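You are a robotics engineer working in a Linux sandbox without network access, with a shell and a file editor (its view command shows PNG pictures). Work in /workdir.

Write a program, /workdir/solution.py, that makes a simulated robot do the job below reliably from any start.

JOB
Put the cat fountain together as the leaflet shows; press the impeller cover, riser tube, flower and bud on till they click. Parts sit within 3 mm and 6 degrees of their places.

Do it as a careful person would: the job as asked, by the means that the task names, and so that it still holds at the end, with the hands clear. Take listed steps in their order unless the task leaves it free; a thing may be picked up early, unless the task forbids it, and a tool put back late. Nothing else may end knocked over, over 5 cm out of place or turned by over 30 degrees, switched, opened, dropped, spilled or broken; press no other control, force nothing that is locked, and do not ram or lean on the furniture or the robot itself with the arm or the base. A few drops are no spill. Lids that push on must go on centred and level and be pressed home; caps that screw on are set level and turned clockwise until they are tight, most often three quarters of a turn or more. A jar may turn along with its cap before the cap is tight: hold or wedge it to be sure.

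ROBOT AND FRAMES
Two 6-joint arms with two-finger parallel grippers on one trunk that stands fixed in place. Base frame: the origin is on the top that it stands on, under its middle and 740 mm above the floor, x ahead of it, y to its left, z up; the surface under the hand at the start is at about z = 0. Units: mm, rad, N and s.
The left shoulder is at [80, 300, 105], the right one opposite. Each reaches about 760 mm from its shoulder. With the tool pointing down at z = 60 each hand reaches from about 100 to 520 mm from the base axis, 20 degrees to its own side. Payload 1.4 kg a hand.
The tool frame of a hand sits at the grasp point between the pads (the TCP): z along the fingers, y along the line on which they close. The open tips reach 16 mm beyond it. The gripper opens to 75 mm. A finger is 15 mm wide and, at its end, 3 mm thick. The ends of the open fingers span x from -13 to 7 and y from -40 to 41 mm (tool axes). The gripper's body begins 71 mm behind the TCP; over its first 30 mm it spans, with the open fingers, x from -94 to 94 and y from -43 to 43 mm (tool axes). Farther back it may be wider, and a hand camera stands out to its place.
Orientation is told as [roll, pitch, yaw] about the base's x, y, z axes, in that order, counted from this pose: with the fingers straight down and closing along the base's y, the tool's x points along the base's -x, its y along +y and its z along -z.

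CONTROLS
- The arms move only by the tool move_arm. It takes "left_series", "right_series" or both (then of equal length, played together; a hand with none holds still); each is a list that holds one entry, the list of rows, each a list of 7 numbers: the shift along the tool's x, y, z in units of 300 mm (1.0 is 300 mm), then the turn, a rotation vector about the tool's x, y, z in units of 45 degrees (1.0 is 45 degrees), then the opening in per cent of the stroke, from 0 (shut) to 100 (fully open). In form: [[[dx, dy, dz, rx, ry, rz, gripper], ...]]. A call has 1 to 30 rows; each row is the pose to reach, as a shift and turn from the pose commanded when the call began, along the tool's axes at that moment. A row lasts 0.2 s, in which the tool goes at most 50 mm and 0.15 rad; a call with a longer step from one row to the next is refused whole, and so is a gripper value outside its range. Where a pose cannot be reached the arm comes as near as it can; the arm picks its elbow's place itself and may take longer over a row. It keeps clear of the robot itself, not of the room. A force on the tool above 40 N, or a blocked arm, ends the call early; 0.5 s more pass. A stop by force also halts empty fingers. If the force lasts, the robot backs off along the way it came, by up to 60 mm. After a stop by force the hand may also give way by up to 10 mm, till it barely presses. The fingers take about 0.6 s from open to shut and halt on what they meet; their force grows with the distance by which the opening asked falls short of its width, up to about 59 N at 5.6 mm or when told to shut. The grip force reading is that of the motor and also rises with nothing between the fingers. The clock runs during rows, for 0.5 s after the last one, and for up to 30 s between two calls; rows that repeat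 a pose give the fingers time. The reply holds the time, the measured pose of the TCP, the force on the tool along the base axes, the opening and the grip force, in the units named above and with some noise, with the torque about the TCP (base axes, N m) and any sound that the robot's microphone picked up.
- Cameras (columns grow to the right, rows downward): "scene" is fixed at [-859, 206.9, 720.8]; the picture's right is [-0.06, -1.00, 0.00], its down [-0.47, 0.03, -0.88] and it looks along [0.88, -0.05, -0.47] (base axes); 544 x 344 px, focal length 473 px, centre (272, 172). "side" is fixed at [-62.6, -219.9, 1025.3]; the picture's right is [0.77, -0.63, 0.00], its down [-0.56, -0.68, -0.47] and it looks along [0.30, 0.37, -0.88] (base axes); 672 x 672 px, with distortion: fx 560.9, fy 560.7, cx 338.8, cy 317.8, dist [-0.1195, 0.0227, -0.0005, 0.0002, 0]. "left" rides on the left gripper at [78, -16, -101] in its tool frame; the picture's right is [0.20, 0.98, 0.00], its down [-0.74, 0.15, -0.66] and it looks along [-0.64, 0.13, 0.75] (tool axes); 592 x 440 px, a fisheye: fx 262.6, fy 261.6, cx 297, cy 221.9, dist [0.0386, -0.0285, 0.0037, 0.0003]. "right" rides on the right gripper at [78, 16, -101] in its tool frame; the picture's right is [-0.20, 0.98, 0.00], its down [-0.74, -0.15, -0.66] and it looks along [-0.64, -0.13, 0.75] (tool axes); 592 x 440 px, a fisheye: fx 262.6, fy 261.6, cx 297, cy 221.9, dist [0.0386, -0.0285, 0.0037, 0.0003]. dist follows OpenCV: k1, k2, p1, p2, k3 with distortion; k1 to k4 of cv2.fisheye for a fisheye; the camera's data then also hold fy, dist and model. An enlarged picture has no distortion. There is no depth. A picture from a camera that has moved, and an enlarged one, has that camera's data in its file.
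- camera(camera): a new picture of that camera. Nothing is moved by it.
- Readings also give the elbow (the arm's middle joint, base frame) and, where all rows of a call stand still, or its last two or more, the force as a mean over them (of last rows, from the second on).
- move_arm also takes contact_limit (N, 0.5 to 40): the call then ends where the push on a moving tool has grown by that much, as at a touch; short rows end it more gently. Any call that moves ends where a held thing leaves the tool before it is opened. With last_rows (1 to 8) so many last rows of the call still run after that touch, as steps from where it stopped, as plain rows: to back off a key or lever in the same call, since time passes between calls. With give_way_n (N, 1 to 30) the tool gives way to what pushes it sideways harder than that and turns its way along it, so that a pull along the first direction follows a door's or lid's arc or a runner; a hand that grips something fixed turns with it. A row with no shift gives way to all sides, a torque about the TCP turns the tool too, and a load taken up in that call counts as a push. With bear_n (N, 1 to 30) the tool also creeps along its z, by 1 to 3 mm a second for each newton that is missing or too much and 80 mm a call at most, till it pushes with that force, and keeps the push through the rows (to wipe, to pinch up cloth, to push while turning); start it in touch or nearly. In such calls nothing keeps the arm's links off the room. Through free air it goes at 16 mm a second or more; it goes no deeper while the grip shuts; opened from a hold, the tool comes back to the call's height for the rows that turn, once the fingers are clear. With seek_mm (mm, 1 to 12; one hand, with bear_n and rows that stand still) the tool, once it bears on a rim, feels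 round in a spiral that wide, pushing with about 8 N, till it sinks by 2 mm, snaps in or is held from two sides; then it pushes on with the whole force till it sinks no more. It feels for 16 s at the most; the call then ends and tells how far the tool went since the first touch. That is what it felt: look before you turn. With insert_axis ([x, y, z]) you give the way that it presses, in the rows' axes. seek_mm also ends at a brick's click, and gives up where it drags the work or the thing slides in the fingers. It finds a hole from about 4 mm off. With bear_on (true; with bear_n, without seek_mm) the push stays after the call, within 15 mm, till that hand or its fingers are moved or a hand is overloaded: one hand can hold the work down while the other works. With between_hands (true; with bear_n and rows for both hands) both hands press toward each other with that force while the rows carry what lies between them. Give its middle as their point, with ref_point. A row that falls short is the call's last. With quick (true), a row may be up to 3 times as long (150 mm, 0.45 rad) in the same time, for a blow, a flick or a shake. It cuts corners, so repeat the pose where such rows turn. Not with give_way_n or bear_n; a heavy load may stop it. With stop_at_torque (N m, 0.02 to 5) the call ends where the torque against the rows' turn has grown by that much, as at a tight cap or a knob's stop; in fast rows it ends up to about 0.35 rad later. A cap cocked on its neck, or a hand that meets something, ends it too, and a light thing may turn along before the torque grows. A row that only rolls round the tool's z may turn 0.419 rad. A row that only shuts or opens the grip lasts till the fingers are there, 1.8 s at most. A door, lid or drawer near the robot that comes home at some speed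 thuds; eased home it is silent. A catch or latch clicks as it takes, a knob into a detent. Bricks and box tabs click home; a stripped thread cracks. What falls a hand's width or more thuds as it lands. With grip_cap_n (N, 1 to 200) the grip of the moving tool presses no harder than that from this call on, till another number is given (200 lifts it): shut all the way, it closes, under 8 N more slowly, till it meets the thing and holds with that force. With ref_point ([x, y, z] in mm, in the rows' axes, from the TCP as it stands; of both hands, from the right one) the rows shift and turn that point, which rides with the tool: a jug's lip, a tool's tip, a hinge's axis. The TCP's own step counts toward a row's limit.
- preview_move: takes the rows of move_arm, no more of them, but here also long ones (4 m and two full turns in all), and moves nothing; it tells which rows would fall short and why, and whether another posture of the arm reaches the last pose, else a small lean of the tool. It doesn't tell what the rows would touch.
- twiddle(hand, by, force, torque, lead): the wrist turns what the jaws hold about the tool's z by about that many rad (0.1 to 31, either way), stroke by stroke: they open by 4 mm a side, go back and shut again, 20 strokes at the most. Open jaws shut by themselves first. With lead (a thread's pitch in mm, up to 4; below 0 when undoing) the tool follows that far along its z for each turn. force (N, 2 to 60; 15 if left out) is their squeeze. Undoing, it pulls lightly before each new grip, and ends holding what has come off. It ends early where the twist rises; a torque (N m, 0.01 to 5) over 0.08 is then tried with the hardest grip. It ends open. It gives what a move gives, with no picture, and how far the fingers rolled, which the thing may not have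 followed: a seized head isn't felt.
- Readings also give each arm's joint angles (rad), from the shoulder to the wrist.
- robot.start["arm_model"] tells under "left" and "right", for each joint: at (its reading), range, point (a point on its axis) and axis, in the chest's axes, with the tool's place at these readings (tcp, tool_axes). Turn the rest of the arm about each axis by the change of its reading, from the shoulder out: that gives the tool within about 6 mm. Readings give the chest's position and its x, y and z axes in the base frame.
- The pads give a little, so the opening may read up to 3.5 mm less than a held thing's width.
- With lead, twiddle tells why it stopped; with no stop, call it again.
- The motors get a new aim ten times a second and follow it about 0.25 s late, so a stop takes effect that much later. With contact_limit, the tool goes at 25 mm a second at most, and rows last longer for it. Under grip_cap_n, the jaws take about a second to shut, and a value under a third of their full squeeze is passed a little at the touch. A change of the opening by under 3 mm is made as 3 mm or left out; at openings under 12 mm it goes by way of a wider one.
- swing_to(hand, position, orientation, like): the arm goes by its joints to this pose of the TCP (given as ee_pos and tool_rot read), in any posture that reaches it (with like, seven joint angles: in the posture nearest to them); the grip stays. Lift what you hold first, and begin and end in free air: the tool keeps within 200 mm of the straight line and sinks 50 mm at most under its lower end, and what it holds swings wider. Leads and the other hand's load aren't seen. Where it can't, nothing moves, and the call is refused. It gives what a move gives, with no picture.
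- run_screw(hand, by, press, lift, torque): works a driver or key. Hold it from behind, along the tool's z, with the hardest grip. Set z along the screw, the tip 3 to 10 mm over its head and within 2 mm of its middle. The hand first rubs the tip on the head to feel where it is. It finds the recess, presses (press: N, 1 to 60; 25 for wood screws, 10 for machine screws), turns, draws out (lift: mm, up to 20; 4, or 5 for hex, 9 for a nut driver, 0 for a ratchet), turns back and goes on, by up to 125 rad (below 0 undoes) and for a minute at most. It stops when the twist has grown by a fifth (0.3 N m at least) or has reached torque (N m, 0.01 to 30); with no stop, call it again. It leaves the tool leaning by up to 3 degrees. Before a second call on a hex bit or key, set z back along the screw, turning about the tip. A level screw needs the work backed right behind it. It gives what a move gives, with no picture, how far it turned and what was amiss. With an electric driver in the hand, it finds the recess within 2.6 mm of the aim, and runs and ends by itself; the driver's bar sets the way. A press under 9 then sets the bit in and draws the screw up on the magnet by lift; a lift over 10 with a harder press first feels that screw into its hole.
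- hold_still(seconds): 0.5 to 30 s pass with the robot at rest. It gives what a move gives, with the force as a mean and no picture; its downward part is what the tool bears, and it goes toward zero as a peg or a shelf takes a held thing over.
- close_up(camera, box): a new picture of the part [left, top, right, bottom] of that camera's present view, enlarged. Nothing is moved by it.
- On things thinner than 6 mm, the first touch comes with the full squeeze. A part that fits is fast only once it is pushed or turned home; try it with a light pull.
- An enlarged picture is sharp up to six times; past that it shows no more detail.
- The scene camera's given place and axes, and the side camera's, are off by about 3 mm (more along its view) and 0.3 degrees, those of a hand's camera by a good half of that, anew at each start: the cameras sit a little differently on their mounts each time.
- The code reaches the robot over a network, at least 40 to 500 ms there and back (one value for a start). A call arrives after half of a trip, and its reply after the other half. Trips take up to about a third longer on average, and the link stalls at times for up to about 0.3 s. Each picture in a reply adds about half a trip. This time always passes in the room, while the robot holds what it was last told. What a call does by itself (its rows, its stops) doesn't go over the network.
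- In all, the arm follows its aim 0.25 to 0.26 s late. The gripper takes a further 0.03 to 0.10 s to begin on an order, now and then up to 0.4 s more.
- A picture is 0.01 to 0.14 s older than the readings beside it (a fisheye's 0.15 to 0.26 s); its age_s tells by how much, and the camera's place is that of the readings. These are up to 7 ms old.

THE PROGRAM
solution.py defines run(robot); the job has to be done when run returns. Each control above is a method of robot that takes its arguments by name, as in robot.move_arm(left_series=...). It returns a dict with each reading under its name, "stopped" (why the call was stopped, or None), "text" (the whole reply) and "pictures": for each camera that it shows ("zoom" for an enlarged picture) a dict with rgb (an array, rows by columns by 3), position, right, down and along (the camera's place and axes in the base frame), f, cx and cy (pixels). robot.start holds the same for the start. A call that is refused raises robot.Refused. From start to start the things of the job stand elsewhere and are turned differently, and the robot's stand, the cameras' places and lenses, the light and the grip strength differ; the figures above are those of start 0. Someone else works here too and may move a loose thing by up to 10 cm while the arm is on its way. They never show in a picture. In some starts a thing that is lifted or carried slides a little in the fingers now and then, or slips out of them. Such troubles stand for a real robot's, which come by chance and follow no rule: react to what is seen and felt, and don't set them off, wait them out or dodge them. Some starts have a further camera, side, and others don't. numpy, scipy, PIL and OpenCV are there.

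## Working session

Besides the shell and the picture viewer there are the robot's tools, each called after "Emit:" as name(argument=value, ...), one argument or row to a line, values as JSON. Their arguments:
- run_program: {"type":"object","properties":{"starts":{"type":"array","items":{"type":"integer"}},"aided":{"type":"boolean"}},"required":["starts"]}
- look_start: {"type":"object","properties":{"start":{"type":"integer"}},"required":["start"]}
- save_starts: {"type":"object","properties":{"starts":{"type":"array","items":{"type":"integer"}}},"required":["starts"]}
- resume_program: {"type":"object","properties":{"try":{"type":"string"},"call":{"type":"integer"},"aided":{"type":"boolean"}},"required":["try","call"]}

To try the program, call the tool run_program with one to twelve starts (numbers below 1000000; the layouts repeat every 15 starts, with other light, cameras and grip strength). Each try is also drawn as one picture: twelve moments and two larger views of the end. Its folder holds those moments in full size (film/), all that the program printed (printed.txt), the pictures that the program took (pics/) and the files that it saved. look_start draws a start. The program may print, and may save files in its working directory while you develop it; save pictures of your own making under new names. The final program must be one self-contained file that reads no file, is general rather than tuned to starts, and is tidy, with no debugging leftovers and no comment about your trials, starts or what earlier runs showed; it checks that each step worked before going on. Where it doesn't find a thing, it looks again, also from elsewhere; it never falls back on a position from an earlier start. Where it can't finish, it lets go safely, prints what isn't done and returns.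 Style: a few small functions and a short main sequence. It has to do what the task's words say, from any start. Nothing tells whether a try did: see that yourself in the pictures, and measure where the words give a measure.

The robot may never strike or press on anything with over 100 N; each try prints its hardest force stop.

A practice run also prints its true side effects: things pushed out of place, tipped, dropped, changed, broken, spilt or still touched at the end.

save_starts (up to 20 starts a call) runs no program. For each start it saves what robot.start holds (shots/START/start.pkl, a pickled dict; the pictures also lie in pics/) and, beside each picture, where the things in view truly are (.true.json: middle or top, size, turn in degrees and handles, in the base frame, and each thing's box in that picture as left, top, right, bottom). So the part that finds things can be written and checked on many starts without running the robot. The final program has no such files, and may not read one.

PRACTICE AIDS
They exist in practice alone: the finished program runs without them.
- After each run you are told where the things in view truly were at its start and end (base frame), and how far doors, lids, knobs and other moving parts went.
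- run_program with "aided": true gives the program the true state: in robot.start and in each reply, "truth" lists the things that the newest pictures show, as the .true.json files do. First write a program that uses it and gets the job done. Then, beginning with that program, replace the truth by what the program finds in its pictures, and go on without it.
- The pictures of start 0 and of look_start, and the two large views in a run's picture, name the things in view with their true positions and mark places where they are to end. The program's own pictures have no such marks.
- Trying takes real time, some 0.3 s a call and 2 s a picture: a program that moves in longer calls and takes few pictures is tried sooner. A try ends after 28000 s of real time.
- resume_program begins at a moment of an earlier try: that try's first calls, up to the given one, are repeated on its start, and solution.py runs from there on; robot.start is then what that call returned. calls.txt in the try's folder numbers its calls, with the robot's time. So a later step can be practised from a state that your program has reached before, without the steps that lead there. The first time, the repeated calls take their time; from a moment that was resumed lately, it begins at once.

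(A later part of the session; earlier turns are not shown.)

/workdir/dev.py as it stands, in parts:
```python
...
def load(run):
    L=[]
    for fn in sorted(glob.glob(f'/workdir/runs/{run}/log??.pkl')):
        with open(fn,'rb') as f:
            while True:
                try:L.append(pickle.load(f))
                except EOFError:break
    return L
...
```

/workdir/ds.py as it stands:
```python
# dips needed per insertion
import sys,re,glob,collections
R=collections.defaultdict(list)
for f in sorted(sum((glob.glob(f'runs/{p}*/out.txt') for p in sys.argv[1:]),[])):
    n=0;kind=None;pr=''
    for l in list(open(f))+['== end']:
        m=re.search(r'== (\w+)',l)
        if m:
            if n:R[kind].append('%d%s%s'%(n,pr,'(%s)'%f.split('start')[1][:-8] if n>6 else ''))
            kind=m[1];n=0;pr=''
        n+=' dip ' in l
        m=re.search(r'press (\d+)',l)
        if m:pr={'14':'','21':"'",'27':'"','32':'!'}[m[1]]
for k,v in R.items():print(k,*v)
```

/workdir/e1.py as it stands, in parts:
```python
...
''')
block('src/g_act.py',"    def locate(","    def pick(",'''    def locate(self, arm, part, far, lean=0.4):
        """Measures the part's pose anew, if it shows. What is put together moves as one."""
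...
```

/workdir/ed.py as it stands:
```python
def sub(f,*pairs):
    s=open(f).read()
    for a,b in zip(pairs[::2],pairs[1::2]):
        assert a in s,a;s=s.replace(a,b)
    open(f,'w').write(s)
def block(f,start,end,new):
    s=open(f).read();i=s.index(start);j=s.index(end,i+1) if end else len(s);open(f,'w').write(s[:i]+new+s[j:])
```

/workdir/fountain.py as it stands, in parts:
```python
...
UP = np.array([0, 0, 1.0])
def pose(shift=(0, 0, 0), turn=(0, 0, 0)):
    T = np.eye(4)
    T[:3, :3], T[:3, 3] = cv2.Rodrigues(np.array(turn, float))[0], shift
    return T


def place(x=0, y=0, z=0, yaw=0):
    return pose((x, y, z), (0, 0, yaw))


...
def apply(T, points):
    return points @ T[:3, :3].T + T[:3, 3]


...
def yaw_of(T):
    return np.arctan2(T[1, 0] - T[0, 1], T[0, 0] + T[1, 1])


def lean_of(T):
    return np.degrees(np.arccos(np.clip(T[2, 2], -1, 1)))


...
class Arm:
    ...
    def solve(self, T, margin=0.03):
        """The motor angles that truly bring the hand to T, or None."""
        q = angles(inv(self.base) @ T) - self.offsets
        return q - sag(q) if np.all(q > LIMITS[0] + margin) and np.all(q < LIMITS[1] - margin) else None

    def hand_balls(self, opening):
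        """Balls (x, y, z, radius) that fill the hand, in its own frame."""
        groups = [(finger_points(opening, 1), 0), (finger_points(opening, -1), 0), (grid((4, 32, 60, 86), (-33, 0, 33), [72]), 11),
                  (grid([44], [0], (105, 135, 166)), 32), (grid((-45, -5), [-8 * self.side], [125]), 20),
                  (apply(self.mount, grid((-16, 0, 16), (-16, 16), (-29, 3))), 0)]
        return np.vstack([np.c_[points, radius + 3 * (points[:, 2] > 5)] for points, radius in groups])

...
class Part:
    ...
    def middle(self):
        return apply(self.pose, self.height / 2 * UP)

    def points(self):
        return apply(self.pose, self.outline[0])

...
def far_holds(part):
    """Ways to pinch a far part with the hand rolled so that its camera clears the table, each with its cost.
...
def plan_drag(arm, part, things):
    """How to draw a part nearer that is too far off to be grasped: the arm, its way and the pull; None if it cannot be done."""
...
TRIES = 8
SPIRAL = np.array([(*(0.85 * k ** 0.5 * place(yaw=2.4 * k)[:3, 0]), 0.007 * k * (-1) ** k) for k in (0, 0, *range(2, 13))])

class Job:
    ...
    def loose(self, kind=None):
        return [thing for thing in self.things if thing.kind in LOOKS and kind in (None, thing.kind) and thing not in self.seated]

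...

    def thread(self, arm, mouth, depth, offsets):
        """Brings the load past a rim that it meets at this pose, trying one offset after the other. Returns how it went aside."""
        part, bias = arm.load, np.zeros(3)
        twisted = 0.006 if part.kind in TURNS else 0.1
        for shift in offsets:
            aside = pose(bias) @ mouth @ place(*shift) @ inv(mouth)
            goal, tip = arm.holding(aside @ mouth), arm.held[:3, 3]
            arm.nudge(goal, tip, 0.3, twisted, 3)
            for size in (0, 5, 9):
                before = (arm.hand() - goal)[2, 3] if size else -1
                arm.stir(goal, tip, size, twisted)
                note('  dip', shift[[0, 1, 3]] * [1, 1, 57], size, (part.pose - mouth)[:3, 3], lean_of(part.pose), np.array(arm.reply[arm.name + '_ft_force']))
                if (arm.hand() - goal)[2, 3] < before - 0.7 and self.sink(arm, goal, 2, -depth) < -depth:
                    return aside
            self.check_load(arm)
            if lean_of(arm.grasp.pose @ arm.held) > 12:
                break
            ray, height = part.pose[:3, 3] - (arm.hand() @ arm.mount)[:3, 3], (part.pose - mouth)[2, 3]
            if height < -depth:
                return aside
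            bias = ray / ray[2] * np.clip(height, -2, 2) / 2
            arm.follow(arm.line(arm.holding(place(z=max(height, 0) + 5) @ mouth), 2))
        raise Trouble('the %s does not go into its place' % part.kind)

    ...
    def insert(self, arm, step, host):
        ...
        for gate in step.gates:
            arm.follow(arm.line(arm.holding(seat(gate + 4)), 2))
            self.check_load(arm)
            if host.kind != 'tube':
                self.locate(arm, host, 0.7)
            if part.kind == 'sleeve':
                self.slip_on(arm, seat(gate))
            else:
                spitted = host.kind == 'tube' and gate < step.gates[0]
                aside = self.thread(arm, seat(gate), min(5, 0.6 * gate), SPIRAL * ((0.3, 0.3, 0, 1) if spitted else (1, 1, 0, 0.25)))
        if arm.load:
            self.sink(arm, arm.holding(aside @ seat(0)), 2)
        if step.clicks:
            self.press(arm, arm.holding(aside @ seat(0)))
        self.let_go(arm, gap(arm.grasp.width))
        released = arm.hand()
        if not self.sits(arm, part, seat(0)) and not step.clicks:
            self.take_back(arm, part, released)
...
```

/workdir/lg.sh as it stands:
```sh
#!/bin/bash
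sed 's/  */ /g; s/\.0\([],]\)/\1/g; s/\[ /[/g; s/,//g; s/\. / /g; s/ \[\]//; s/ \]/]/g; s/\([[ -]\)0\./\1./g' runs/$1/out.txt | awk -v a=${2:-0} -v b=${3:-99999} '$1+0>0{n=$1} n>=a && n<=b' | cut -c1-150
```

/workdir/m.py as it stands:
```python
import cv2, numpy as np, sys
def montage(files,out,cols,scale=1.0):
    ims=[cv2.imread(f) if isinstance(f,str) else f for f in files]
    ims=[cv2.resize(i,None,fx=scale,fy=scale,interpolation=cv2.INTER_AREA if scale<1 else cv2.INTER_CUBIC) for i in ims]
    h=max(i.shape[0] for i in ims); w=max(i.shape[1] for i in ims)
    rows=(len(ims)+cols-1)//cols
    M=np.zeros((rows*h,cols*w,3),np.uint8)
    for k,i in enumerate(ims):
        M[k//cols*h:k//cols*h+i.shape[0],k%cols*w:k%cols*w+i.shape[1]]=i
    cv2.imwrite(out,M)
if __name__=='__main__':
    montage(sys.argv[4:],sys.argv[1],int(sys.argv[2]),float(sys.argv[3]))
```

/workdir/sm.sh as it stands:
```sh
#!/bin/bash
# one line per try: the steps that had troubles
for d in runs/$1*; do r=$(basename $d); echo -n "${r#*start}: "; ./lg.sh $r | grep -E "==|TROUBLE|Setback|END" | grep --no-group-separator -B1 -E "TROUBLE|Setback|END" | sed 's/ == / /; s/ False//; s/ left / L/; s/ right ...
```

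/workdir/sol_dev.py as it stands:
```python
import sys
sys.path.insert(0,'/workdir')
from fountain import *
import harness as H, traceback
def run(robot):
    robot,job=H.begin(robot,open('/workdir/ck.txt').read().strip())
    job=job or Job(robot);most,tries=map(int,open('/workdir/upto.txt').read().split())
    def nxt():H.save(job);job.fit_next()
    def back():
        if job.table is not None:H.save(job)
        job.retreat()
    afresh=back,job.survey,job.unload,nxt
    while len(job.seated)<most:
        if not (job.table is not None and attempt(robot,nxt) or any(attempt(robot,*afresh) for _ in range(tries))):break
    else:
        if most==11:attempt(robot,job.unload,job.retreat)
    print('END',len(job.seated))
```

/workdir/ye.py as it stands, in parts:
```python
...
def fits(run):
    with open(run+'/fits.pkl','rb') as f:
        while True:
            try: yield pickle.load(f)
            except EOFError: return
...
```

```bash
cd /workdir && cat ye.py; cat > ye2.py <<'EOF'
import sys,ye
from fountain import *
run,a,b=sys.argv[1:4]
for d in ye.fits('runs/'+run):
    if int(a)<=d['n']<=int(b) and d['kind'] in sys.argv[4:] and d['truth']:
        y=np.degrees(yaw_of(d['pose']));print(d['n'],d['kind'],'%.2f est %.1f true %s err %.1f hand %.1f'%(d['q'],y,d['truth']['yaw'],(y-d['truth']['yaw']+90)%180-90,np.degrees(yaw_of(d['hand']))),d['truth']['centre'])
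EOF
python ye2.py 038_start79 0 700 basin dish | uniq -w 4; python m.py v/a.png 3 .6 runs/038_start79/f648_dish.jpg runs/038_start79/f656_dish.jpg runs/038_start79/f672_dish.jpg
```

```text
import sys,glob,pickle,numpy as np,fountain as F
def fits(run):
    with open(run+'/fits.pkl','rb') as f:
        while True:
            try: yield pickle.load(f)
            except EOFError: return
if __name__=='__main__':
  for run in sorted(glob.glob(f'runs/{sys.argv[1]}*')):
    o=[];last=None
    for d in fits(run):
        if d['kind'] in('basin','deck','dish') and d['truth'] and d['n']!=last and d['n']<800 and (d['kind']=='basin' or d['held'] and o and o[-1][0]!='d'):
            last=d['n'];e=(np.degrees(F.yaw_of(d['pose']))-d['truth']['yaw']+90)%180-90
            o.append('%s%.1f'%({'basin':'','deck':'de','dish':'di'}[d['kind']],e))
    print(run[-2:],*o)
68 basin 0.75 est -29.2 true -29.0 err -0.2 hand -29.8 [315.0, 275.0, 48.0]
72 basin 0.70 est -29.2 true -29.0 err -0.2 hand -29.7 [315.0, 275.0, 48.0]
124 basin 0.77 est -29.2 true -29.0 err -0.2 hand -29.1 [315.0, 275.0, 48.0]
171 basin 0.72 est -29.2 true -29.0 err -0.2 hand -28.7 [315.0, 275.0, 48.0]
259 basin 0.70 est -29.2 true -29.0 err -0.2 hand -28.5 [315.0, 275.0, 48.0]
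302 basin 0.72 est -29.2 true -29.0 err -0.2 hand -14.5 [315.0, 275.0, 48.0]
341 basin 0.67 est -29.2 true -29.0 err -0.2 hand 1.0 [315.0, 275.0, 48.0]
497 basin 0.66 est -29.2 true -29.0 err -0.2 hand -29.1 [315.0, 275.0, 48.0]
597 basin 0.70 est -29.2 true -29.0 err -0.2 hand -27.9 [315.0, 275.0, 48.0]
622 dish 0.74 est 92.1 true -88.0 err 0.1 hand -57.7 [292.0, -6.0, 13.0]
624 dish 0.75 est 92.1 true -88.0 err 0.1 hand -57.8 [292.0, -6.0, 13.0]
632 dish 0.74 est 150.8 true -29.0 err -0.2 hand 0.9 [345.0, 366.0, 166.0]
633 basin 0.74 est -29.2 true -29.0 err -0.2 hand 0.9 [315.0, 275.0, 48.0]
638 dish 0.72 est 151.1 true -29.0 err 0.1 hand 1.1 [314.0, 276.0, 142.0]
648 dish 0.74 est 151.1 true -29.0 err 0.1 hand 1.0 [314.0, 275.0, 110.0]
656 dish 0.74 est 152.6 true -28.0 err 0.6 hand -1.7 [314.0, 275.0, 106.0]
664 dish 0.77 est 152.9 true -27.0 err -0.1 hand -3.8 [314.0, 272.0, 108.0]
672 dish 0.76 est 152.2 true -28.0 err 0.2 hand -5.1 [314.0, 275.0, 106.0]
681 dish 0.78 est 149.6 true -31.0 err 0.6 hand -7.6 [314.0, 273.0, 108.0]
689 dish 0.78 est 152.1 true -28.0 err 0.1 hand -5.1 [313.0, 272.0, 108.0]
700 dish 0.77 est 149.2 true -31.0 err 0.2 hand -8.0 [313.0, 272.0, 108.0]
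```

View /workdir/v/a.png

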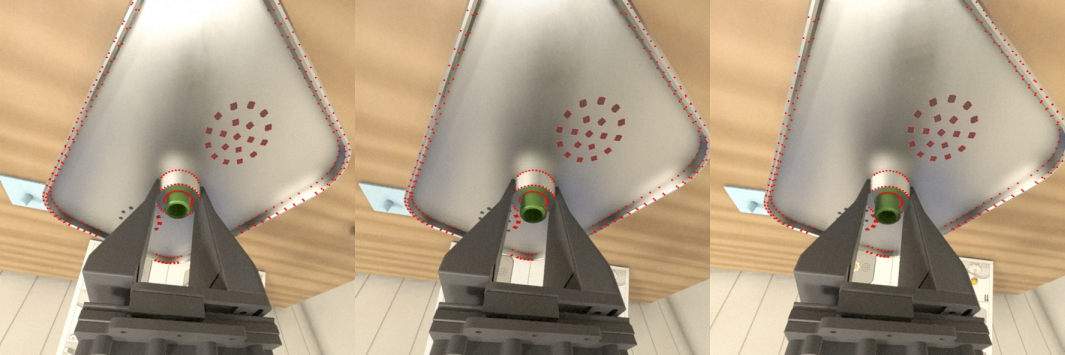

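```bash
cd /workdir && cat > /tmp/e4.py <<'EOF'
from ed import *
f='src/g_act.py'
sub(f,"""                spitted = host.kind == 'tube' and gate < step.gates[0]
""","",", SPIRAL * ((0.3, 0.3, 0, 1) if spitted else (1, 1, 0, 0.25)))",")",
"SPIRAL = np.array([(*(0.85 * k ** 0.5 * place(yaw=2.4 * k)[:3, 0]), 0.007 * k * (-1) ** k) for k in (0, 0, *range(2, 13))])",
"SPIRAL = [place(*(0.85 * k ** 0.5 * place(yaw=2.4 * k)[:3, 0]), 0.0015 * k * (-1) ** k) for k in (0, 0, *range(2, 13))]",
"depth, offsets):","depth):","for shift in offsets:","for offset in SPIRAL:","mouth @ place(*shift) @","mouth @ offset @",
"shift[[0, 1, 3]] * [1, 1, 57]","offset[:2, 3]")
EOF
PYTHONPATH=. python /tmp/e4.py && ./build.sh && cp sol_dev.py solution.py; python -m pyflakes fountain.py 2>&1 | head
```

```text
python3.13: No module named pyflakes
```

Emit:
run_program(
  starts=[68,83,84,88,89,90,91,92,93,98,99,100],
  aided=true,
)

```text
start 68: the program ran to its end; ended at 881 s after 509 calls; force stops 0; side effects: none; picture: runs/041_start68/film.png
truly, at the start (base frame, mm): fountain basin middle [385.0, 182.0, 48.0], turned -139.0 degrees; fountain pump middle [612.0, 215.0, 22.0], turned -29.0 degrees; pump impeller middle [597.0, 145.0, 14.0], turned -48.0 degrees; sponge sleeve middle [757.0, 545.0, 12.0], turned -78.0 degrees; filter deck middle [475.0, 426.0, 11.0], turned -13.0 degrees; carbon filter middle [190.0, -246.0, 8.0], turned 149.0 degrees; carbon filter middle [19.0, -167.0, 8.0], turned -153.0 degrees; drinking dish middle [167.0, 64.0, 13.0], turned -140.0 degrees; impeller cover middle [488.0, 71.0, 11.0], turned 22.0 degrees; riser tube middle [280.0, -81.0, 53.0], turned -132.0 degrees; flower spout middle [617.0, 502.0, 15.0], turned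 131.0 degrees; flower bud middle [538.0, 22.0, 9.0], turned 156.0 degrees; drying stand middle [302.0, -58.0, 12.0], turned -132.0 degrees; leaflet middle [745.0, 29.0, 133.0], turned -136.0 degrees
truly, at the end (base frame, mm): fountain basin middle [385.0, 182.0, 48.0], turned -139.0 degrees; fountain pump middle [399.0, 196.0, 30.0], turned -139.0 degrees; pump impeller middle [410.0, 206.0, 41.0], turned 175.0 degrees; sponge sleeve middle [410.0, 205.0, 50.0], turned -34.0 degrees; filter deck middle [475.0, 426.0, 11.0], turned -13.0 degrees; carbon filter middle [190.0, -246.0, 8.0], turned 149.0 degrees; carbon filter middle [19.0, -167.0, 8.0], turned -153.0 degrees; drinking dish middle [167.0, 64.0, 13.0], turned -140.0 degrees; impeller cover middle [411.0, 206.0, 49.0], turned 40.0 degrees; riser tube middle [280.0, -81.0, 53.0], turned -132.0 degrees; flower spout middle [617.0, 502.0, 15.0], turned 131.0 degrees; flower bud middle [538.0, 22.0, 9.0], turned 156.0 degrees; drying stand middle [302.0, -58.0, 12.0], turned -132.0 degrees

start 83: the program ran to its end; ended at 713 s after 413 calls; force stops 0; side effects: none; picture: runs/041_start83/film.png
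truly, at the start (base frame, mm): fountain basin middle [385.0, 182.0, 48.0], turned -139.0 degrees; fountain pump middle [612.0, 215.0, 22.0], turned -29.0 degrees; pump impeller middle [597.0, 145.0, 14.0], turned -48.0 degrees; sponge sleeve middle [757.0, 545.0, 12.0], turned -78.0 degrees; filter deck middle [475.0, 426.0, 11.0], turned -13.0 degrees; carbon filter middle [190.0, -246.0, 8.0], turned 149.0 degrees; carbon filter middle [19.0, -167.0, 8.0], turned -153.0 degrees; drinking dish middle [167.0, 64.0, 13.0], turned -140.0 degrees; impeller cover middle [488.0, 71.0, 11.0], turned 22.0 degrees; riser tube middle [280.0, -81.0, 53.0], turned -132.0 degrees; flower spout middle [617.0, 502.0, 15.0], turned 131.0 degrees; flower bud middle [538.0, 22.0, 9.0], turned 156.0 degrees; drying stand middle [302.0, -58.0, 12.0], turned -132.0 degrees; leaflet middle [745.0, 29.0, 133.0], turned -136.0 degrees
truly, at the end (base frame, mm): fountain basin middle [385.0, 182.0, 48.0], turned -139.0 degrees; fountain pump middle [399.0, 195.0, 30.0], turned -139.0 degrees; pump impeller middle [411.0, 206.0, 41.0], turned -46.0 degrees; sponge sleeve middle [757.0, 545.0, 12.0], turned -78.0 degrees; filter deck middle [475.0, 426.0, 11.0], turned -13.0 degrees; carbon filter middle [190.0, -246.0, 8.0], turned 149.0 degrees; carbon filter middle [19.0, -167.0, 8.0], turned -153.0 degrees; drinking dish middle [167.0, 64.0, 13.0], turned -140.0 degrees; impeller cover middle [411.0, 205.0, 49.0], turned 18.0 degrees; riser tube middle [280.0, -81.0, 53.0], turned -132.0 degrees; flower spout middle [617.0, 502.0, 15.0], turned 131.0 degrees; flower bud middle [538.0, 22.0, 9.0], turned 156.0 degrees; drying stand middle [302.0, -58.0, 12.0], turned -132.0 degrees

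start 84: the program ran to its end; ended at 1573 s after 967 calls; force stops 0; side effects: none; picture: runs/041_start84/film.png
truly, at the start (base frame, mm): fountain basin middle [333.0, 74.0, 48.0], turned -39.0 degrees; fountain pump middle [233.0, 213.0, 22.0], turned 61.0 degrees; pump impeller middle [399.0, -83.0, 14.0], turned 61.0 degrees; sponge sleeve middle [597.0, 260.0, 12.0], turned -38.0 degrees; filter deck middle [352.0, 360.0, 11.0], turned -6.0 degrees; carbon filter middle [195.0, -276.0, 8.0], turned 64.0 degrees; carbon filter middle [14.0, -165.0, 8.0], turned -19.0 degrees; drinking dish middle [154.0, -46.0, 13.0], turned -130.0 degrees; impeller cover middle [460.0, 118.0, 11.0], turned -38.0 degrees; riser tube middle [251.0, -143.0, 53.0], turned -127.0 degrees; flower spout middle [729.0, 285.0, 15.0], turned -34.0 degrees; flower bud middle [133.0, -343.0, 9.0], turned -118.0 degrees; drying stand middle [270.0, -117.0, 12.0], turned -127.0 degrees; leaflet middle [572.0, -107.0, 133.0], turned -133.0 degrees
truly, at the end (base frame, mm): fountain basin middle [333.0, 74.0, 48.0], turned -39.0 degrees; fountain pump middle [317.0, 86.0, 30.0], turned -39.0 degrees; pump impeller middle [305.0, 95.0, 41.0], turned 69.0 degrees; sponge sleeve middle [305.0, 95.0, 50.0], turned -99.0 degrees; filter deck middle [334.0, 74.0, 77.0], turned -38.0 degrees; carbon filter middle [375.0, 40.0, 78.0], turned 87.0 degrees; carbon filter middle [290.0, 108.0, 78.0], turned -177.0 degrees; drinking dish middle [332.0, 73.0, 103.0], turned -38.0 degrees; riser tube middle [333.0, 73.0, 85.0], turned -180.0 degrees; flower spout middle [333.0, 73.0, 135.0], turned -78.0 degrees; flower bud middle [133.0, -343.0, 9.0], turned -118.0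 degrees; drying stand middle [271.0, -117.0, 12.0], turned -127.0 degrees

start 88: the program ran to its end; ended at 946 s after 622 calls; force stops 0; side effects: none; picture: runs/041_start88/film.png
truly, at the start (base frame, mm): fountain basin middle [218.0, 212.0, 48.0], turned 179.0 degrees; fountain pump middle [375.0, 491.0, 22.0], turned 77.0 degrees; pump impeller middle [389.0, 328.0, 14.0], turned 160.0 degrees; sponge sleeve middle [391.0, 609.0, 12.0], turned 39.0 degrees; filter deck middle [189.0, 493.0, 11.0], turned 129.0 degrees; carbon filter middle [648.0, 14.0, 8.0], turned -148.0 degrees; carbon filter middle [600.0, -70.0, 8.0], turned -162.0 degrees; drinking dish middle [182.0, -1.0, 13.0], turned -85.0 degrees; impeller cover middle [419.0, 681.0, 11.0], turned -148.0 degrees; riser tube middle [369.0, 48.0, 53.0], turned -98.0 degrees; flower spout middle [287.0, 698.0, 15.0], turned 23.0 degrees; flower bud middle [425.0, -92.0, 9.0], turned -74.0 degrees; leaflet middle [608.0, 352.0, 133.0], turned -85.0 degrees; drying stand middle [374.0, 80.0, 12.0], turned -98.0 degrees
truly, at the end (base frame, mm): fountain basin middle [218.0, 212.0, 48.0], turned 179.0 degrees; fountain pump middle [238.0, 213.0, 30.0], turned 178.0 degrees; sponge sleeve middle [253.0, 212.0, 50.0], turned -10.0 degrees; filter deck middle [217.0, 213.0, 77.0], turned -1.0 degrees; carbon filter middle [648.0, 14.0, 8.0], turned -148.0 degrees; carbon filter middle [530.0, -2.0, 8.0], turned -163.0 degrees; drinking dish middle [182.0, -1.0, 13.0], turned -85.0 degrees; impeller cover middle [253.0, 212.0, 49.0], turned 158.0 degrees; riser tube middle [217.0, 213.0, 85.0], turned -84.0 degrees; flower spout middle [287.0, 698.0, 15.0], turned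 23.0 degrees; flower bud middle [425.0, -92.0, 9.0], turned -74.0 degrees; leaflet middle [608.0, 352.0, 133.0], turned -85.0 degrees; drying stand middle [374.0, 80.0, 12.0], turned -98.0 degrees

start 89: the program ran to its end; ended at 1416 s after 968 calls; force stops 0; side effects: none; picture: runs/041_start89/film.png
truly, at the start (base frame, mm): fountain basin middle [423.0, 232.0, 48.0], turned 47.0 degrees; fountain pump middle [608.0, 254.0, 22.0], turned 52.0 degrees; pump impeller middle [419.0, -102.0, 14.0], turned 82.0 degrees; sponge sleeve middle [727.0, 289.0, 12.0], turned -167.0 degrees; filter deck middle [477.0, 519.0, 11.0], turned -171.0 degrees; carbon filter middle [155.0, -137.0, 8.0], turned -175.0 degrees; carbon filter middle [397.0, -247.0, 8.0], turned -1.0 degrees; drinking dish middle [244.0, 56.0, 13.0], turned -120.0 degrees; impeller cover middle [497.0, 95.0, 11.0], turned 87.0 degrees; riser tube middle [337.0, -78.0, 53.0], turned -123.0 degrees; flower spout middle [749.0, 479.0, 15.0], turned 50.0 degrees; flower bud middle [108.0, 122.0, 9.0], turned -136.0 degrees; drying stand middle [355.0, -51.0, 12.0], turned -123.0 degrees; leaflet middle [689.0, 3.0, 133.0], turned -132.0 degrees
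truly, at the end (base frame, mm): fountain basin middle [423.0, 232.0, 48.0], turned 47.0 degrees; fountain pump middle [408.0, 216.0, 30.0], turned 47.0 degrees; pump impeller middle [397.0, 205.0, 41.0], turned -103.0 degrees; sponge sleeve middle [398.0, 205.0, 50.0], turned -175.0 degrees; filter deck middle [422.0, 232.0, 77.0], turned -134.0 degrees; carbon filter middle [460.0, 270.0, 78.0], turned -54.0 degrees; carbon filter middle [384.0, 192.0, 78.0], turned 165.0 degrees; drinking dish middle [422.0, 232.0, 103.0], turned -133.0 degrees; riser tube middle [422.0, 231.0, 85.0], turned -79.0 degrees; flower spout middle [422.0, 231.0, 135.0], turned 40.0 degrees; flower bud middle [422.0, 231.0, 151.0], turned -104.0 degrees; drying stand middle [356.0, -53.0, 12.0], turned -121.0 degrees

start 90: the program ran to its end; ended at 1135 s after 771 calls; force stops 0; side effects: none; picture: runs/041_start90/film.png
truly, at the start (base frame, mm): fountain basin middle [325.0, 162.0, 48.0], turned 81.0 degrees; fountain pump middle [599.0, 182.0, 22.0], turned -67.0 degrees; pump impeller middle [403.0, 12.0, 14.0], turned 173.0 degrees; sponge sleeve middle [678.0, 407.0, 12.0], turned -2.0 degrees; filter deck middle [503.0, 331.0, 11.0], turned -130.0 degrees; carbon filter middle [205.0, -207.0, 8.0], turned 1.0 degrees; carbon filter middle [-3.0, -149.0, 8.0], turned 156.0 degrees; drinking dish middle [141.0, -64.0, 13.0], turned -135.0 degrees; impeller cover middle [496.0, 84.0, 11.0], turned -98.0 degrees; riser tube middle [273.0, -149.0, 53.0], turned -123.0 degrees; flower spout middle [763.0, 460.0, 15.0], turned -174.0 degrees; flower bud middle [217.0, -287.0, 9.0], turned -126.0 degrees; drying stand middle [290.0, -122.0, 12.0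], turned -123.0 degrees; leaflet middle [652.0, -2.0, 133.0], turned -143.0 degrees
truly, at the end (base frame, mm): fountain basin middle [325.0, 162.0, 48.0], turned 81.0 degrees; fountain pump middle [321.0, 143.0, 30.0], turned 81.0 degrees; pump impeller middle [318.0, 128.0, 41.0], turned -82.0 degrees; sponge sleeve middle [319.0, 128.0, 50.0], turned 70.0 degrees; filter deck middle [324.0, 163.0, 77.0], turned 81.0 degrees; carbon filter middle [331.0, 216.0, 78.0], turned 141.0 degrees; carbon filter middle [315.0, 108.0, 78.0], turned 148.0 degrees; drinking dish middle [325.0, 163.0, 103.0], turned -99.0 degrees; impeller cover middle [319.0, 128.0, 49.0], turned 140.0 degrees; riser tube middle [324.0, 163.0, 85.0], turned -91.0 degrees; flower spout middle [324.0, 163.0, 135.0], turned 146.0 degrees; flower bud middle [324.0, 163.0, 151.0], turned 12.0 degrees; drying stand middle [291.0, -123.0, 12.0], turned -122.0 degrees

start 91: the program ran to its end; ended at 973 s after 697 calls; force stops 0; side effects: none; picture: runs/041_start91/film.png
truly, at the start (base frame, mm): fountain basin middle [314.0, 285.0, 48.0], turned 146.0 degrees; fountain pump middle [552.0, 226.0, 22.0], turned 173.0 degrees; pump impeller middle [87.0, -39.0, 14.0], turned -170.0 degrees; sponge sleeve middle [565.0, 337.0, 12.0], turned -45.0 degrees; filter deck middle [582.0, 535.0, 11.0], turned -145.0 degrees; carbon filter middle [323.0, -210.0, 8.0], turned 81.0 degrees; carbon filter middle [169.0, -203.0, 8.0], turned 122.0 degrees; drinking dish middle [194.0, 95.0, 13.0], turned -146.0 degrees; impeller cover middle [672.0, 436.0, 11.0], turned 4.0 degrees; riser tube middle [347.0, 36.0, 53.0], turned -137.0 degrees; flower spout middle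 [667.0, 331.0, 15.0], turned 114.0 degrees; flower bud middle [46.0, -127.0, 9.0], turned -147.0 degrees; drying stand middle [370.0, 58.0, 12.0], turned -137.0 degrees; leaflet middle [616.0, 40.0, 133.0], turned -132.0 degrees
truly, at the end (base frame, mm): fountain basin middle [314.0, 285.0, 48.0], turned 146.0 degrees; fountain pump middle [331.0, 273.0, 30.0], turned 146.0 degrees; pump impeller middle [343.0, 265.0, 41.0], turned -128.0 degrees; sponge sleeve middle [343.0, 264.0, 50.0], turned -71.0 degrees; filter deck middle [313.0, 284.0, 77.0], turned 146.0 degrees; carbon filter middle [268.0, 315.0, 78.0], turned -178.0 degrees; carbon filter middle [357.0, 255.0, 78.0], turned 149.0 degrees; drinking dish middle [313.0, 285.0, 103.0], turned -34.0 degrees; riser tube middle [314.0, 285.0, 85.0], turned -21.0 degrees; flower spout middle [314.0, 285.0, 135.0], turned 75.0 degrees; flower bud middle [314.0, 285.0, 151.0], turned 84.0 degrees; drying stand middle [371.0, 57.0, 12.0], turned -136.0 degrees

start 92: the program ran to its end; ended at 953 s after 664 calls; force stops 0; side effects: none; picture: runs/041_start92/film.png
truly, at the start (base frame, mm): fountain basin middle [306.0, 280.0, 48.0], turned 172.0 degrees; fountain pump middle [395.0, 437.0, 22.0], turned -47.0 degrees; pump impeller middle [578.0, -160.0, 14.0], turned 124.0 degrees; sponge sleeve middle [200.0, 621.0, 12.0], turned -177.0 degrees; filter deck middle [246.0, 467.0, 11.0], turned -180.0 degrees; carbon filter middle [295.0, -135.0, 8.0], turned 170.0 degrees; carbon filter middle [330.0, -239.0, 8.0], turned 143.0 degrees; drinking dish middle [208.0, 28.0, 13.0], turned -68.0 degrees; impeller cover middle [316.0, 573.0, 11.0], turned -91.0 degrees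; riser tube middle [494.0, 13.0, 53.0], turned -58.0 degrees; flower spout middle [412.0, 748.0, 15.0], turned 9.0 degrees; flower bud middle [500.0, -91.0, 9.0], turned 78.0 degrees; leaflet middle [601.0, 358.0, 133.0], turned -87.0 degrees; drying stand middle [477.0, 40.0, 12.0], turned -58.0 degrees
truly, at the end (base frame, mm): fountain basin middle [306.0, 280.0, 48.0], turned 172.0 degrees; fountain pump middle [326.0, 276.0, 30.0], turned 172.0 degrees; pump impeller middle [340.0, 274.0, 41.0], turned -69.0 degrees; sponge sleeve middle [340.0, 274.0, 50.0], turned 115.0 degrees; filter deck middle [305.0, 280.0, 77.0], turned 172.0 degrees; carbon filter middle [357.0, 271.0, 78.0], turned -139.0 degrees; carbon filter middle [250.0, 288.0, 78.0], turned -149.0 degrees; drinking dish middle [305.0, 280.0, 103.0], turned -8.0 degrees; impeller cover middle [341.0, 274.0, 49.0], turned -146.0 degrees; riser tube middle [305.0, 279.0, 85.0], turned -34.0 degrees; flower spout middle [305.0, 279.0, 135.0], turned -48.0 degrees; flower bud middle [305.0, 279.0, 151.0], turned 143.0 degrees; leaflet middle [601.0, 358.0, 133.0], turned -87.0 degrees

start 93: the program ran to its end; ended at 859 s after 628 calls; force stops 0; side effects: none; picture: runs/041_start93/film.png
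truly, at the start (base frame, mm): fountain basin middle [231.0, 143.0, 48.0], turned -1.0 degrees; fountain pump middle [429.0, 106.0, 22.0], turned 95.0 degrees; pump impeller middle [422.0, 211.0, 14.0], turned 131.0 degrees; sponge sleeve middle [343.0, 558.0, 12.0], turned -5.0 degrees; filter deck middle [300.0, 386.0, 11.0], turned -86.0 degrees; carbon filter middle [527.0, -46.0, 8.0], turned -74.0 degrees; carbon filter middle [509.0, -184.0, 8.0], turned -79.0 degrees; drinking dish middle [256.0, -113.0, 13.0], turned -100.0 degrees; impeller cover middle [176.0, 279.0, 11.0], turned 29.0 degrees; riser tube middle [411.0, -107.0, 53.0], turned -96.0 degrees; flower spout middle [173.0, 593.0, 15.0], turned 30.0 degrees; flower bud middle [498.0, -328.0, 9.0], turned -49.0 degrees; leaflet middle [609.0, 269.0, 133.0], turned -92.0 degrees; drying stand middle [414.0, -75.0, 12.0], turned -96.0 degrees
truly, at the end (base frame, mm): fountain basin middle [231.0, 143.0, 48.0], turned -1.0 degrees; fountain pump middle [210.0, 143.0, 30.0], turned -1.0 degrees; pump impeller middle [194.0, 143.0, 41.0], turned -166.0 degrees; sponge sleeve middle [195.0, 143.0, 50.0], turned -78.0 degrees; filter deck middle [231.0, 143.0, 77.0], turned 180.0 degrees; carbon filter middle [176.0, 141.0, 78.0], turned -90.0 degrees; carbon filter middle [283.0, 142.0, 81.0], turned -79.0 degrees; drinking dish middle [231.0, 142.0, 103.0], turned -1.0 degrees; impeller cover middle [195.0, 143.0, 49.0], turned -16.0 degrees; riser tube middle [231.0, 142.0, 85.0], turned -96.0 degrees; flower spout middle [231.0, 142.0, 135.0], turned -85.0 degrees; flower bud middle [231.0, 142.0, 151.0], turned 24.0 degrees; leaflet middle [609.0, 269.0, 133.0], turned -92.0 degrees; drying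 stand middle [415.0, -75.0, 12.0], turned -95.0 degrees

start 98: the program ran to its end; ended at 857 s after 429 calls; force stops 0; side effects: none; picture: runs/041_start98/film.png
truly, at the start (base frame, mm): fountain basin middle [385.0, 182.0, 48.0], turned -139.0 degrees; fountain pump middle [612.0, 215.0, 22.0], turned -29.0 degrees; pump impeller middle [597.0, 145.0, 14.0], turned -48.0 degrees; sponge sleeve middle [757.0, 545.0, 12.0], turned -78.0 degrees; filter deck middle [475.0, 426.0, 11.0], turned -13.0 degrees; carbon filter middle [190.0, -246.0, 8.0], turned 149.0 degrees; carbon filter middle [19.0, -167.0, 8.0], turned -153.0 degrees; drinking dish middle [167.0, 64.0, 13.0], turned -140.0 degrees; impeller cover middle [488.0, 71.0, 11.0], turned 22.0 degrees; riser tube middle [280.0, -81.0, 53.0], turned -132.0 degrees; flower spout middle [617.0, 502.0, 15.0], turned 131.0 degrees; flower bud middle [538.0, 22.0, 9.0], turned 156.0 degrees; drying stand middle [302.0, -58.0, 12.0], turned -132.0 degrees; leaflet middle [745.0, 29.0, 133.0], turned -136.0 degrees
truly, at the end (base frame, mm): fountain basin middle [385.0, 182.0, 48.0], turned -139.0 degrees; fountain pump middle [399.0, 195.0, 30.0], turned -139.0 degrees; pump impeller middle [410.0, 206.0, 41.0], turned -170.0 degrees; sponge sleeve middle [757.0, 545.0, 12.0], turned -78.0 degrees; filter deck middle [475.0, 426.0, 11.0], turned -13.0 degrees; carbon filter middle [190.0, -246.0, 8.0], turned 149.0 degrees; carbon filter middle [19.0, -167.0, 8.0], turned -153.0 degrees; drinking dish middle [167.0, 64.0, 13.0], turned -140.0 degrees; impeller cover middle [411.0, 205.0, 49.0], turned 54.0 degrees; riser tube middle [280.0, -81.0, 53.0], turned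 -132.0 degrees; flower spout middle [617.0, 502.0, 15.0], turned 131.0 degrees; flower bud middle [538.0, 22.0, 9.0], turned 156.0 degrees; drying stand middle [302.0, -58.0, 12.0], turned -132.0 degrees

start 99: the program ran to its end; ended at 1311 s after 972 calls; force stops 0; side effects: none; picture: runs/041_start99/film.png
truly, at the start (base frame, mm): fountain basin middle [333.0, 74.0, 48.0], turned -39.0 degrees; fountain pump middle [233.0, 213.0, 22.0], turned 61.0 degrees; pump impeller middle [399.0, -83.0, 14.0], turned 61.0 degrees; sponge sleeve middle [597.0, 260.0, 12.0], turned -38.0 degrees; filter deck middle [352.0, 360.0, 11.0], turned -6.0 degrees; carbon filter middle [195.0, -276.0, 8.0], turned 64.0 degrees; carbon filter middle [14.0, -165.0, 8.0], turned -19.0 degrees; drinking dish middle [154.0, -46.0, 13.0], turned -130.0 degrees; impeller cover middle [460.0, 118.0, 11.0], turned -38.0 degrees; riser tube middle [251.0, -143.0, 53.0], turned -127.0 degrees; flower spout middle [729.0, 285.0, 15.0], turned -34.0 degrees; flower bud middle [133.0, -343.0, 9.0], turned -118.0 degrees; drying stand middle [270.0, -117.0, 12.0], turned -127.0 degrees; leaflet middle [572.0, -107.0, 133.0], turned -133.0 degrees
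truly, at the end (base frame, mm): fountain basin middle [333.0, 74.0, 48.0], turned -39.0 degrees; fountain pump middle [316.0, 87.0, 30.0], turned -38.0 degrees; pump impeller middle [303.0, 96.0, 41.0], turned 82.0 degrees; sponge sleeve middle [304.0, 96.0, 50.0], turned -111.0 degrees; filter deck middle [332.0, 73.0, 77.0], turned -39.0 degrees; carbon filter middle [374.0, 39.0, 78.0], turned 86.0 degrees; carbon filter middle [290.0, 107.0, 78.0], turned -167.0 degrees; drinking dish middle [333.0, 74.0, 103.0], turned -38.0 degrees; impeller cover middle [304.0, 96.0, 49.0], turned -143.0 degrees; riser tube middle [332.0, 74.0, 85.0], turned -179.0 degrees; flower spout middle [332.0, 74.0, 135.0], turned -92.0 degrees; flower bud middle [133.0, -343.0, 9.0], turned -118.0 degrees; drying stand middle [271.0, -117.0, 12.0], turned -126.0 degrees

start 100: the program ran to its end; ended at 1214 s after 861 calls; force stops 0; side effects: none; picture: runs/041_start100/film.png
truly, at the start (base frame, mm): fountain basin middle [394.0, 152.0, 48.0], turned 36.0 degrees; fountain pump middle [587.0, 516.0, 22.0], turned 19.0 degrees; pump impeller middle [476.0, -51.0, 14.0], turned -90.0 degrees; sponge sleeve middle [719.0, 282.0, 12.0], turned 148.0 degrees; filter deck middle [454.0, 403.0, 11.0], turned -64.0 degrees; carbon filter middle [137.0, -77.0, 8.0], turned 152.0 degrees; carbon filter middle [199.0, -146.0, 8.0], turned -84.0 degrees; drinking dish middle [216.0, 29.0, 13.0], turned -49.0 degrees; impeller cover middle [596.0, 272.0, 11.0], turned 107.0 degrees; riser tube middle [314.0, -87.0, 53.0], turned -136.0 degrees; flower spout middle [818.0, 459.0, 15.0], turned 116.0 degrees; flower bud middle [48.0, -75.0, 9.0], turned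 -84.0 degrees; drying stand middle [337.0, -64.0, 12.0], turned -136.0 degrees; leaflet middle [747.0, 53.0, 133.0], turned -135.0 degrees
truly, at the end (base frame, mm): fountain basin middle [394.0, 152.0, 48.0], turned 36.0 degrees; pump impeller middle [364.0, 129.0, 41.0], turned -38.0 degrees; sponge sleeve middle [364.0, 130.0, 50.0], turned 144.0 degrees; filter deck middle [394.0, 151.0, 77.0], turned -144.0 degrees; carbon filter middle [350.0, 119.0, 78.0], turned -67.0 degrees; carbon filter middle [436.0, 183.0, 78.0], turned 27.0 degrees; drinking dish middle [394.0, 151.0, 103.0], turned 36.0 degrees; impeller cover middle [364.0, 129.0, 49.0], turned 29.0 degrees; riser tube middle [393.0, 151.0, 85.0], turned -98.0 degrees; flower spout middle [393.0, 151.0, 135.0], turned 59.0 degrees; flower bud middle [393.0, 151.0, 151.0], turned 147.0 degrees; drying stand middle [339.0, -65.0, 12.0], turned -134.0 degrees
```

```bash
cd /workdir && ./sm.sh 041; python ds.py 041
```

```text
100: 48 drag flower L56>;!! stopped in row 14 (left hand): held thing Lthe tool; commanded pose is now measured one;814 bud L10;END 11;
68: 336 sleeve L12;!! tube is not to be seen;!! tube is not to be seen;!! tube is not to be seen;!! tube is not to be seen;END 4;
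83: 59 pump L32>;!! pump is not where it was;231 cover L;!! no hand reaches sleeve;!! no hand reaches sleeve;!! no hand reaches sleeve;!! no hand reaches sleeve;END 3;
84: 767 flower L18;!! no hand reaches bud;!! no hand reaches bud;!! no hand reaches bud;!! no hand reaches bud;END 10;
88: 447 filter R40>;!! filter is not where it was;!! no hand reaches filter;!! no hand reaches filter;!! no hand reaches filter;END 6;
89: 80 pump L32>;!! pump slipped out of fingers;144 pump L32>;!! pump is not where it was;734 dish L12;!! dish slipped out of fingers;933 bud L12;END 11;
90: 732 bud L12;END 11;
91: 659 bud L20;END 11;
92: 626 bud L12;END 11;
93: 588 bud R32;END 11;
98: 161 impeller L;!! impeller is not where it was;257 cover L12;!! no hand reaches sleeve;!! no hand reaches sleeve;!! no hand reaches sleeve;!! no hand reaches sleeve;END 3;
99: 644 dish L12;!! Lhand is held up by something;776 flower L18;!! no hand reaches bud;!! no hand reaches bud;!! no hand reaches bud;!! no hand reaches bud;END 10;
pump 1 1 2 1 1 1 1 1 1 1 1 1
impeller 1 1 1 1 1 1 1 1 1 1 2 1
cover 2' 2 3' 4 2 2' 2' 2' 3' 2' 2 2
tube 1 1 1 1' 3' 1' 2' 1' 1
deck 5 4 5 2 5 2 2 2 4
filter 1 1 1 1 1 1 1 1 1 1 1 1 1 1 1 1
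dish 5 13(84) 2 2 2 2 6 3 2
flower 1' 1' 6' 3' 1' 3' 1' 2'
bud 1 1 1 1 1 3
```

```bash
cd /workdir && cat > nb3.py <<'EOF'
import dev,re,harness as H,pickle,sys,glob
from fountain import *
H.S['r']=None
for run in('83','98','68'):
    job,_,_,st=H.U(open(f'runs/041_start{run}/ck048.pkl','rb')).load()
    part=job.loose('sleeve')[0];arm=job.arms[0];print(run,part.middle(),arm.base[:3,3],np.degrees(arm.offsets),plan_drag(arm,part,job.things) is not None)
    x, y, _ = part.middle() - arm.base[:3, 3]
    ahead = place(*part.middle()[:2], part.points()[:, 2].min(), np.arctan2(y, x))
    for way,extra in list(far_holds(part))[:6]:
        hands=[ahead@h for h,_ in way];h=pose((5-ahead[2,3])*UP)@hands[2];B=arm.hand_balls(21)
        print(round(lean_of(hands[0])),[None if arm.solve(h,0) is None else round(float(arm.solve(h,0)[2]),2) for h in hands],(apply(h,B[:,:3])[:,2]-B[:,3]).min())
EOF
python nb3.py; ./lg.sh 041_start68 0 70;  ./lg.sh 041_start68 360 | head -12; ./lg.sh 041_start93 380 500 | grep -A40 "== filter" | tail -24 | uniq
```

```text
83 [759.24 546.02  12.38] [ 62.51 298.28  -0.64] [ 0.07  0.19 -0.3   0.4  -0.39 -3.07] False
56 [-0.62, -0.81, -0.79, -0.57, -0.64, -0.77] 2.8040352105567727
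56 [-0.62, -0.81, -0.79, -0.57, -0.64, -0.78] 2.8040352105567727
60 [-0.5, -0.66, -0.65, -0.47, -0.52, -0.77] 2.3045229208954936
60 [-0.5, -0.66, -0.65, -0.47, -0.53, -0.78] 2.3045229208954936
63 [-0.43, -0.58, -0.58, -0.4, -0.46, -0.77] 1.9671585435714967
63 [-0.43, -0.58, -0.58, -0.4, -0.46, -0.78] 1.9671585435714967
98 [759.81 545.44  13.38] [ 62.25 299.45  -0.32] [-0.1   0.42 -0.35  0.34 -0.3  -2.95] False
56 [-0.62, -0.82, -0.8, -0.58, -0.64, -0.78] 2.8040352105567727
56 [-0.62, -0.82, -0.8, -0.58, -0.64, -0.78] 2.8040352105567727
60 [-0.51, -0.67, -0.66, -0.47, -0.53, -0.78] 2.3045229208954936
60 [-0.51, -0.67, -0.66, -0.47, -0.53, -0.78] 2.3045229208954936
63 [-0.44, -0.59, -0.58, -0.41, -0.46, -0.78] 1.9671585435714967
63 [-0.44, -0.59, -0.58, -0.41, -0.46, -0.78] 1.9671585435714967
68 [761.87 545.83  12.96] [ 62.64 298.98  -2.14] [ 0.05  0.2  -0.35  0.39 -0.4  -3.07] True
56 [-0.65, -0.85, -0.83, -0.6, -0.67, -0.81] 2.8040352105567727
56 [-0.65, -0.85, -0.83, -0.6, -0.67, -0.81] 2.8040352105567727
60 [-0.53, -0.69, -0.68, -0.49, -0.55, -0.81] 2.3045229208954936
60 [-0.53, -0.7, -0.68, -0.49, -0.55, -0.81] 2.3045229208954936
63 [-0.46, -0.61, -0.6, -0.42, -0.48, -0.81] 1.9671585435714967
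63 [-0.46, -0.61, -0.6, -0.42, -0.48, -0.81] 1.9671585435714967
48 found basin [385.4 181.2 47.2 .7]
48 found dish [166.5 64.1 12.6 .5]
48 found deck [477.8 426.5 11.1 .7]
48 found tube False
48 found stand [301.6 -59.4 12.2 0]
48 found pump [613.3 214.5 24 0]
48 found filter [189.9 -247 8.6 .1]
48 found filter [19.3 -165.7 9.4 .2]
48 found flower [618.8 502 17.5 .5]
48 found sleeve [761.9 545.8 13 .2]
48 found cover [488.9 70.1 11.7 .2]
48 found bud [539.1 21.3 10.5 0]
48 found impeller [599 144.1 15.7 .1]
48 found leaflet [745.1 26.1 3 89.4]
48 == drag sleeve left 56.0 [-96.3 -107.3 -0]
52 fit sleeve .83 moved [-3.6 -.8 .5 0 -.3 -.1] err [1.2 0 1.4] true [757 545 12] 0
53 entry [.9 -2.6 -.2]
54 fit sleeve .76 moved [.1 .3 -.3 0 -.3 .2] err [1.3 .3 1.1] true [757 545 12] 0
55 entry [-.4 -1.7 -1.8]
56 entry [1.4 -1.2 3]
57 entry [1.6 .7 2.4]
59 entry [-.5 -.8 -.7]
60 pinched 4.2
62 dragged 5.0 [0 3 1.3]
65 fit sleeve .77 moved [3.6 15.2 2.3 0 -.4 .4] err [.5 .2 3.4] true [665 453 12] 0
365 over [.1 -.2 1.8] .11
375 fit sleeve .91 moved [-.4 .3 -.9 .1 -.4 -0] err [-.3 .2 -.1] true [410 205 50] 0
376 off [-.4 .3 -.9 .1 -.5 .2]
Setback: the tube is not to be seen
421 found tube False
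Setback: the tube is not to be seen
465 found tube False
Setback: the tube is not to be seen
509 found tube False
Setback: the tube is not to be seen
END 4
430 fit filter .69 moved [-.3 -.8 .9 -.1 -.1 .2] err [-1.7 -.7 .1] true [288 152 130] 3
430 fit filter .69 moved [-.5 -.8 1 -.2 -0 .2] err [-1.8 -.7 .2] true [288 152 130] 3
430 held [-.1 -.6 1 -0 -0 .2]
431 fit basin .64 moved [-1.3 .5 -1.8 .4 -.6 0] err [-4.3 .8 17.9] true [231 143 48] 0
432 fit deck .75 moved [-.1 .2 .2 -.2 -.4 .2] err [-3.3 -.1 -.1] true [231 144 77] 0
435 fit filter .58 moved [-.4 -.1 0 -.2 .1 .3] err [-1.4 -.5 1.3] true [283 143 88] 0
435 fit filter .62 moved [2.2 .1 -1.2 .8 -.2 -1.5] err [1.1 -.5 .1] true [283 143 88] 0
435 held [1.4 -.7 -1.9 .1 -.4 -1.6]
436 fit deck .69 moved [.5 -.9 1.8 -.4 -.5 -.1] err [-2.8 -1 1.7] true [231 144 77] 0
440 dip [0 .] 0 [-.5 -1 -3.6] .81 [-3.2 -7.3 -.4]
441 sink [-.3 -1.6 2.7] [4.2 11.6 6.9] 
444 fit filter .39 moved [.6 .2 0 -.1 1.6 -0] err [0 -1.2 -.7] true [283 144 81] 8
446 fit filter .44 moved [.4 -.4 .4 -1.2 1.2 0] err [-.2 -1.6 -.2] true [283 144 81] 8
446 off [.4 -.4 .4 -.8 1.8 -.2]
478 == dish left 6.0 False
485 fit dish .79 moved [1.8 -2.4 3.1 .1 .5 .3] err [2.4 -.2 2.6] true [256 -113 13] 0
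487 fit dish .8 moved [-.7 1.4 -1.4 .5 .4 -.3] err [.9 -.7 1.2] true [256 -113 13] 0
488 at [-.2 -.3 .7]
489 gripped 30.4
495 fit dish .66 moved [1.5 -.5 0 -.1 -1.1 7.7] err [.3 -.5 2.9] true [270 263 166] 1
495 fit dish .66 moved [.8 -.6 -.8 1 -.2 8.1] err [.8 -.3 2] true [270 263 166] 1
495 held [-1.1 .1 .1 .5 1 7.7]
496 fit basin .65 moved [.7 -3 -1.5 .8 .1 0] err [-2.3 -3.3 18.4] true [231 143 48] 0
497 fit tube .77 moved [1.8 1.3 1 -0 .1 0] err [.7 -2.4 1.2] true [231 144 85] 0
```

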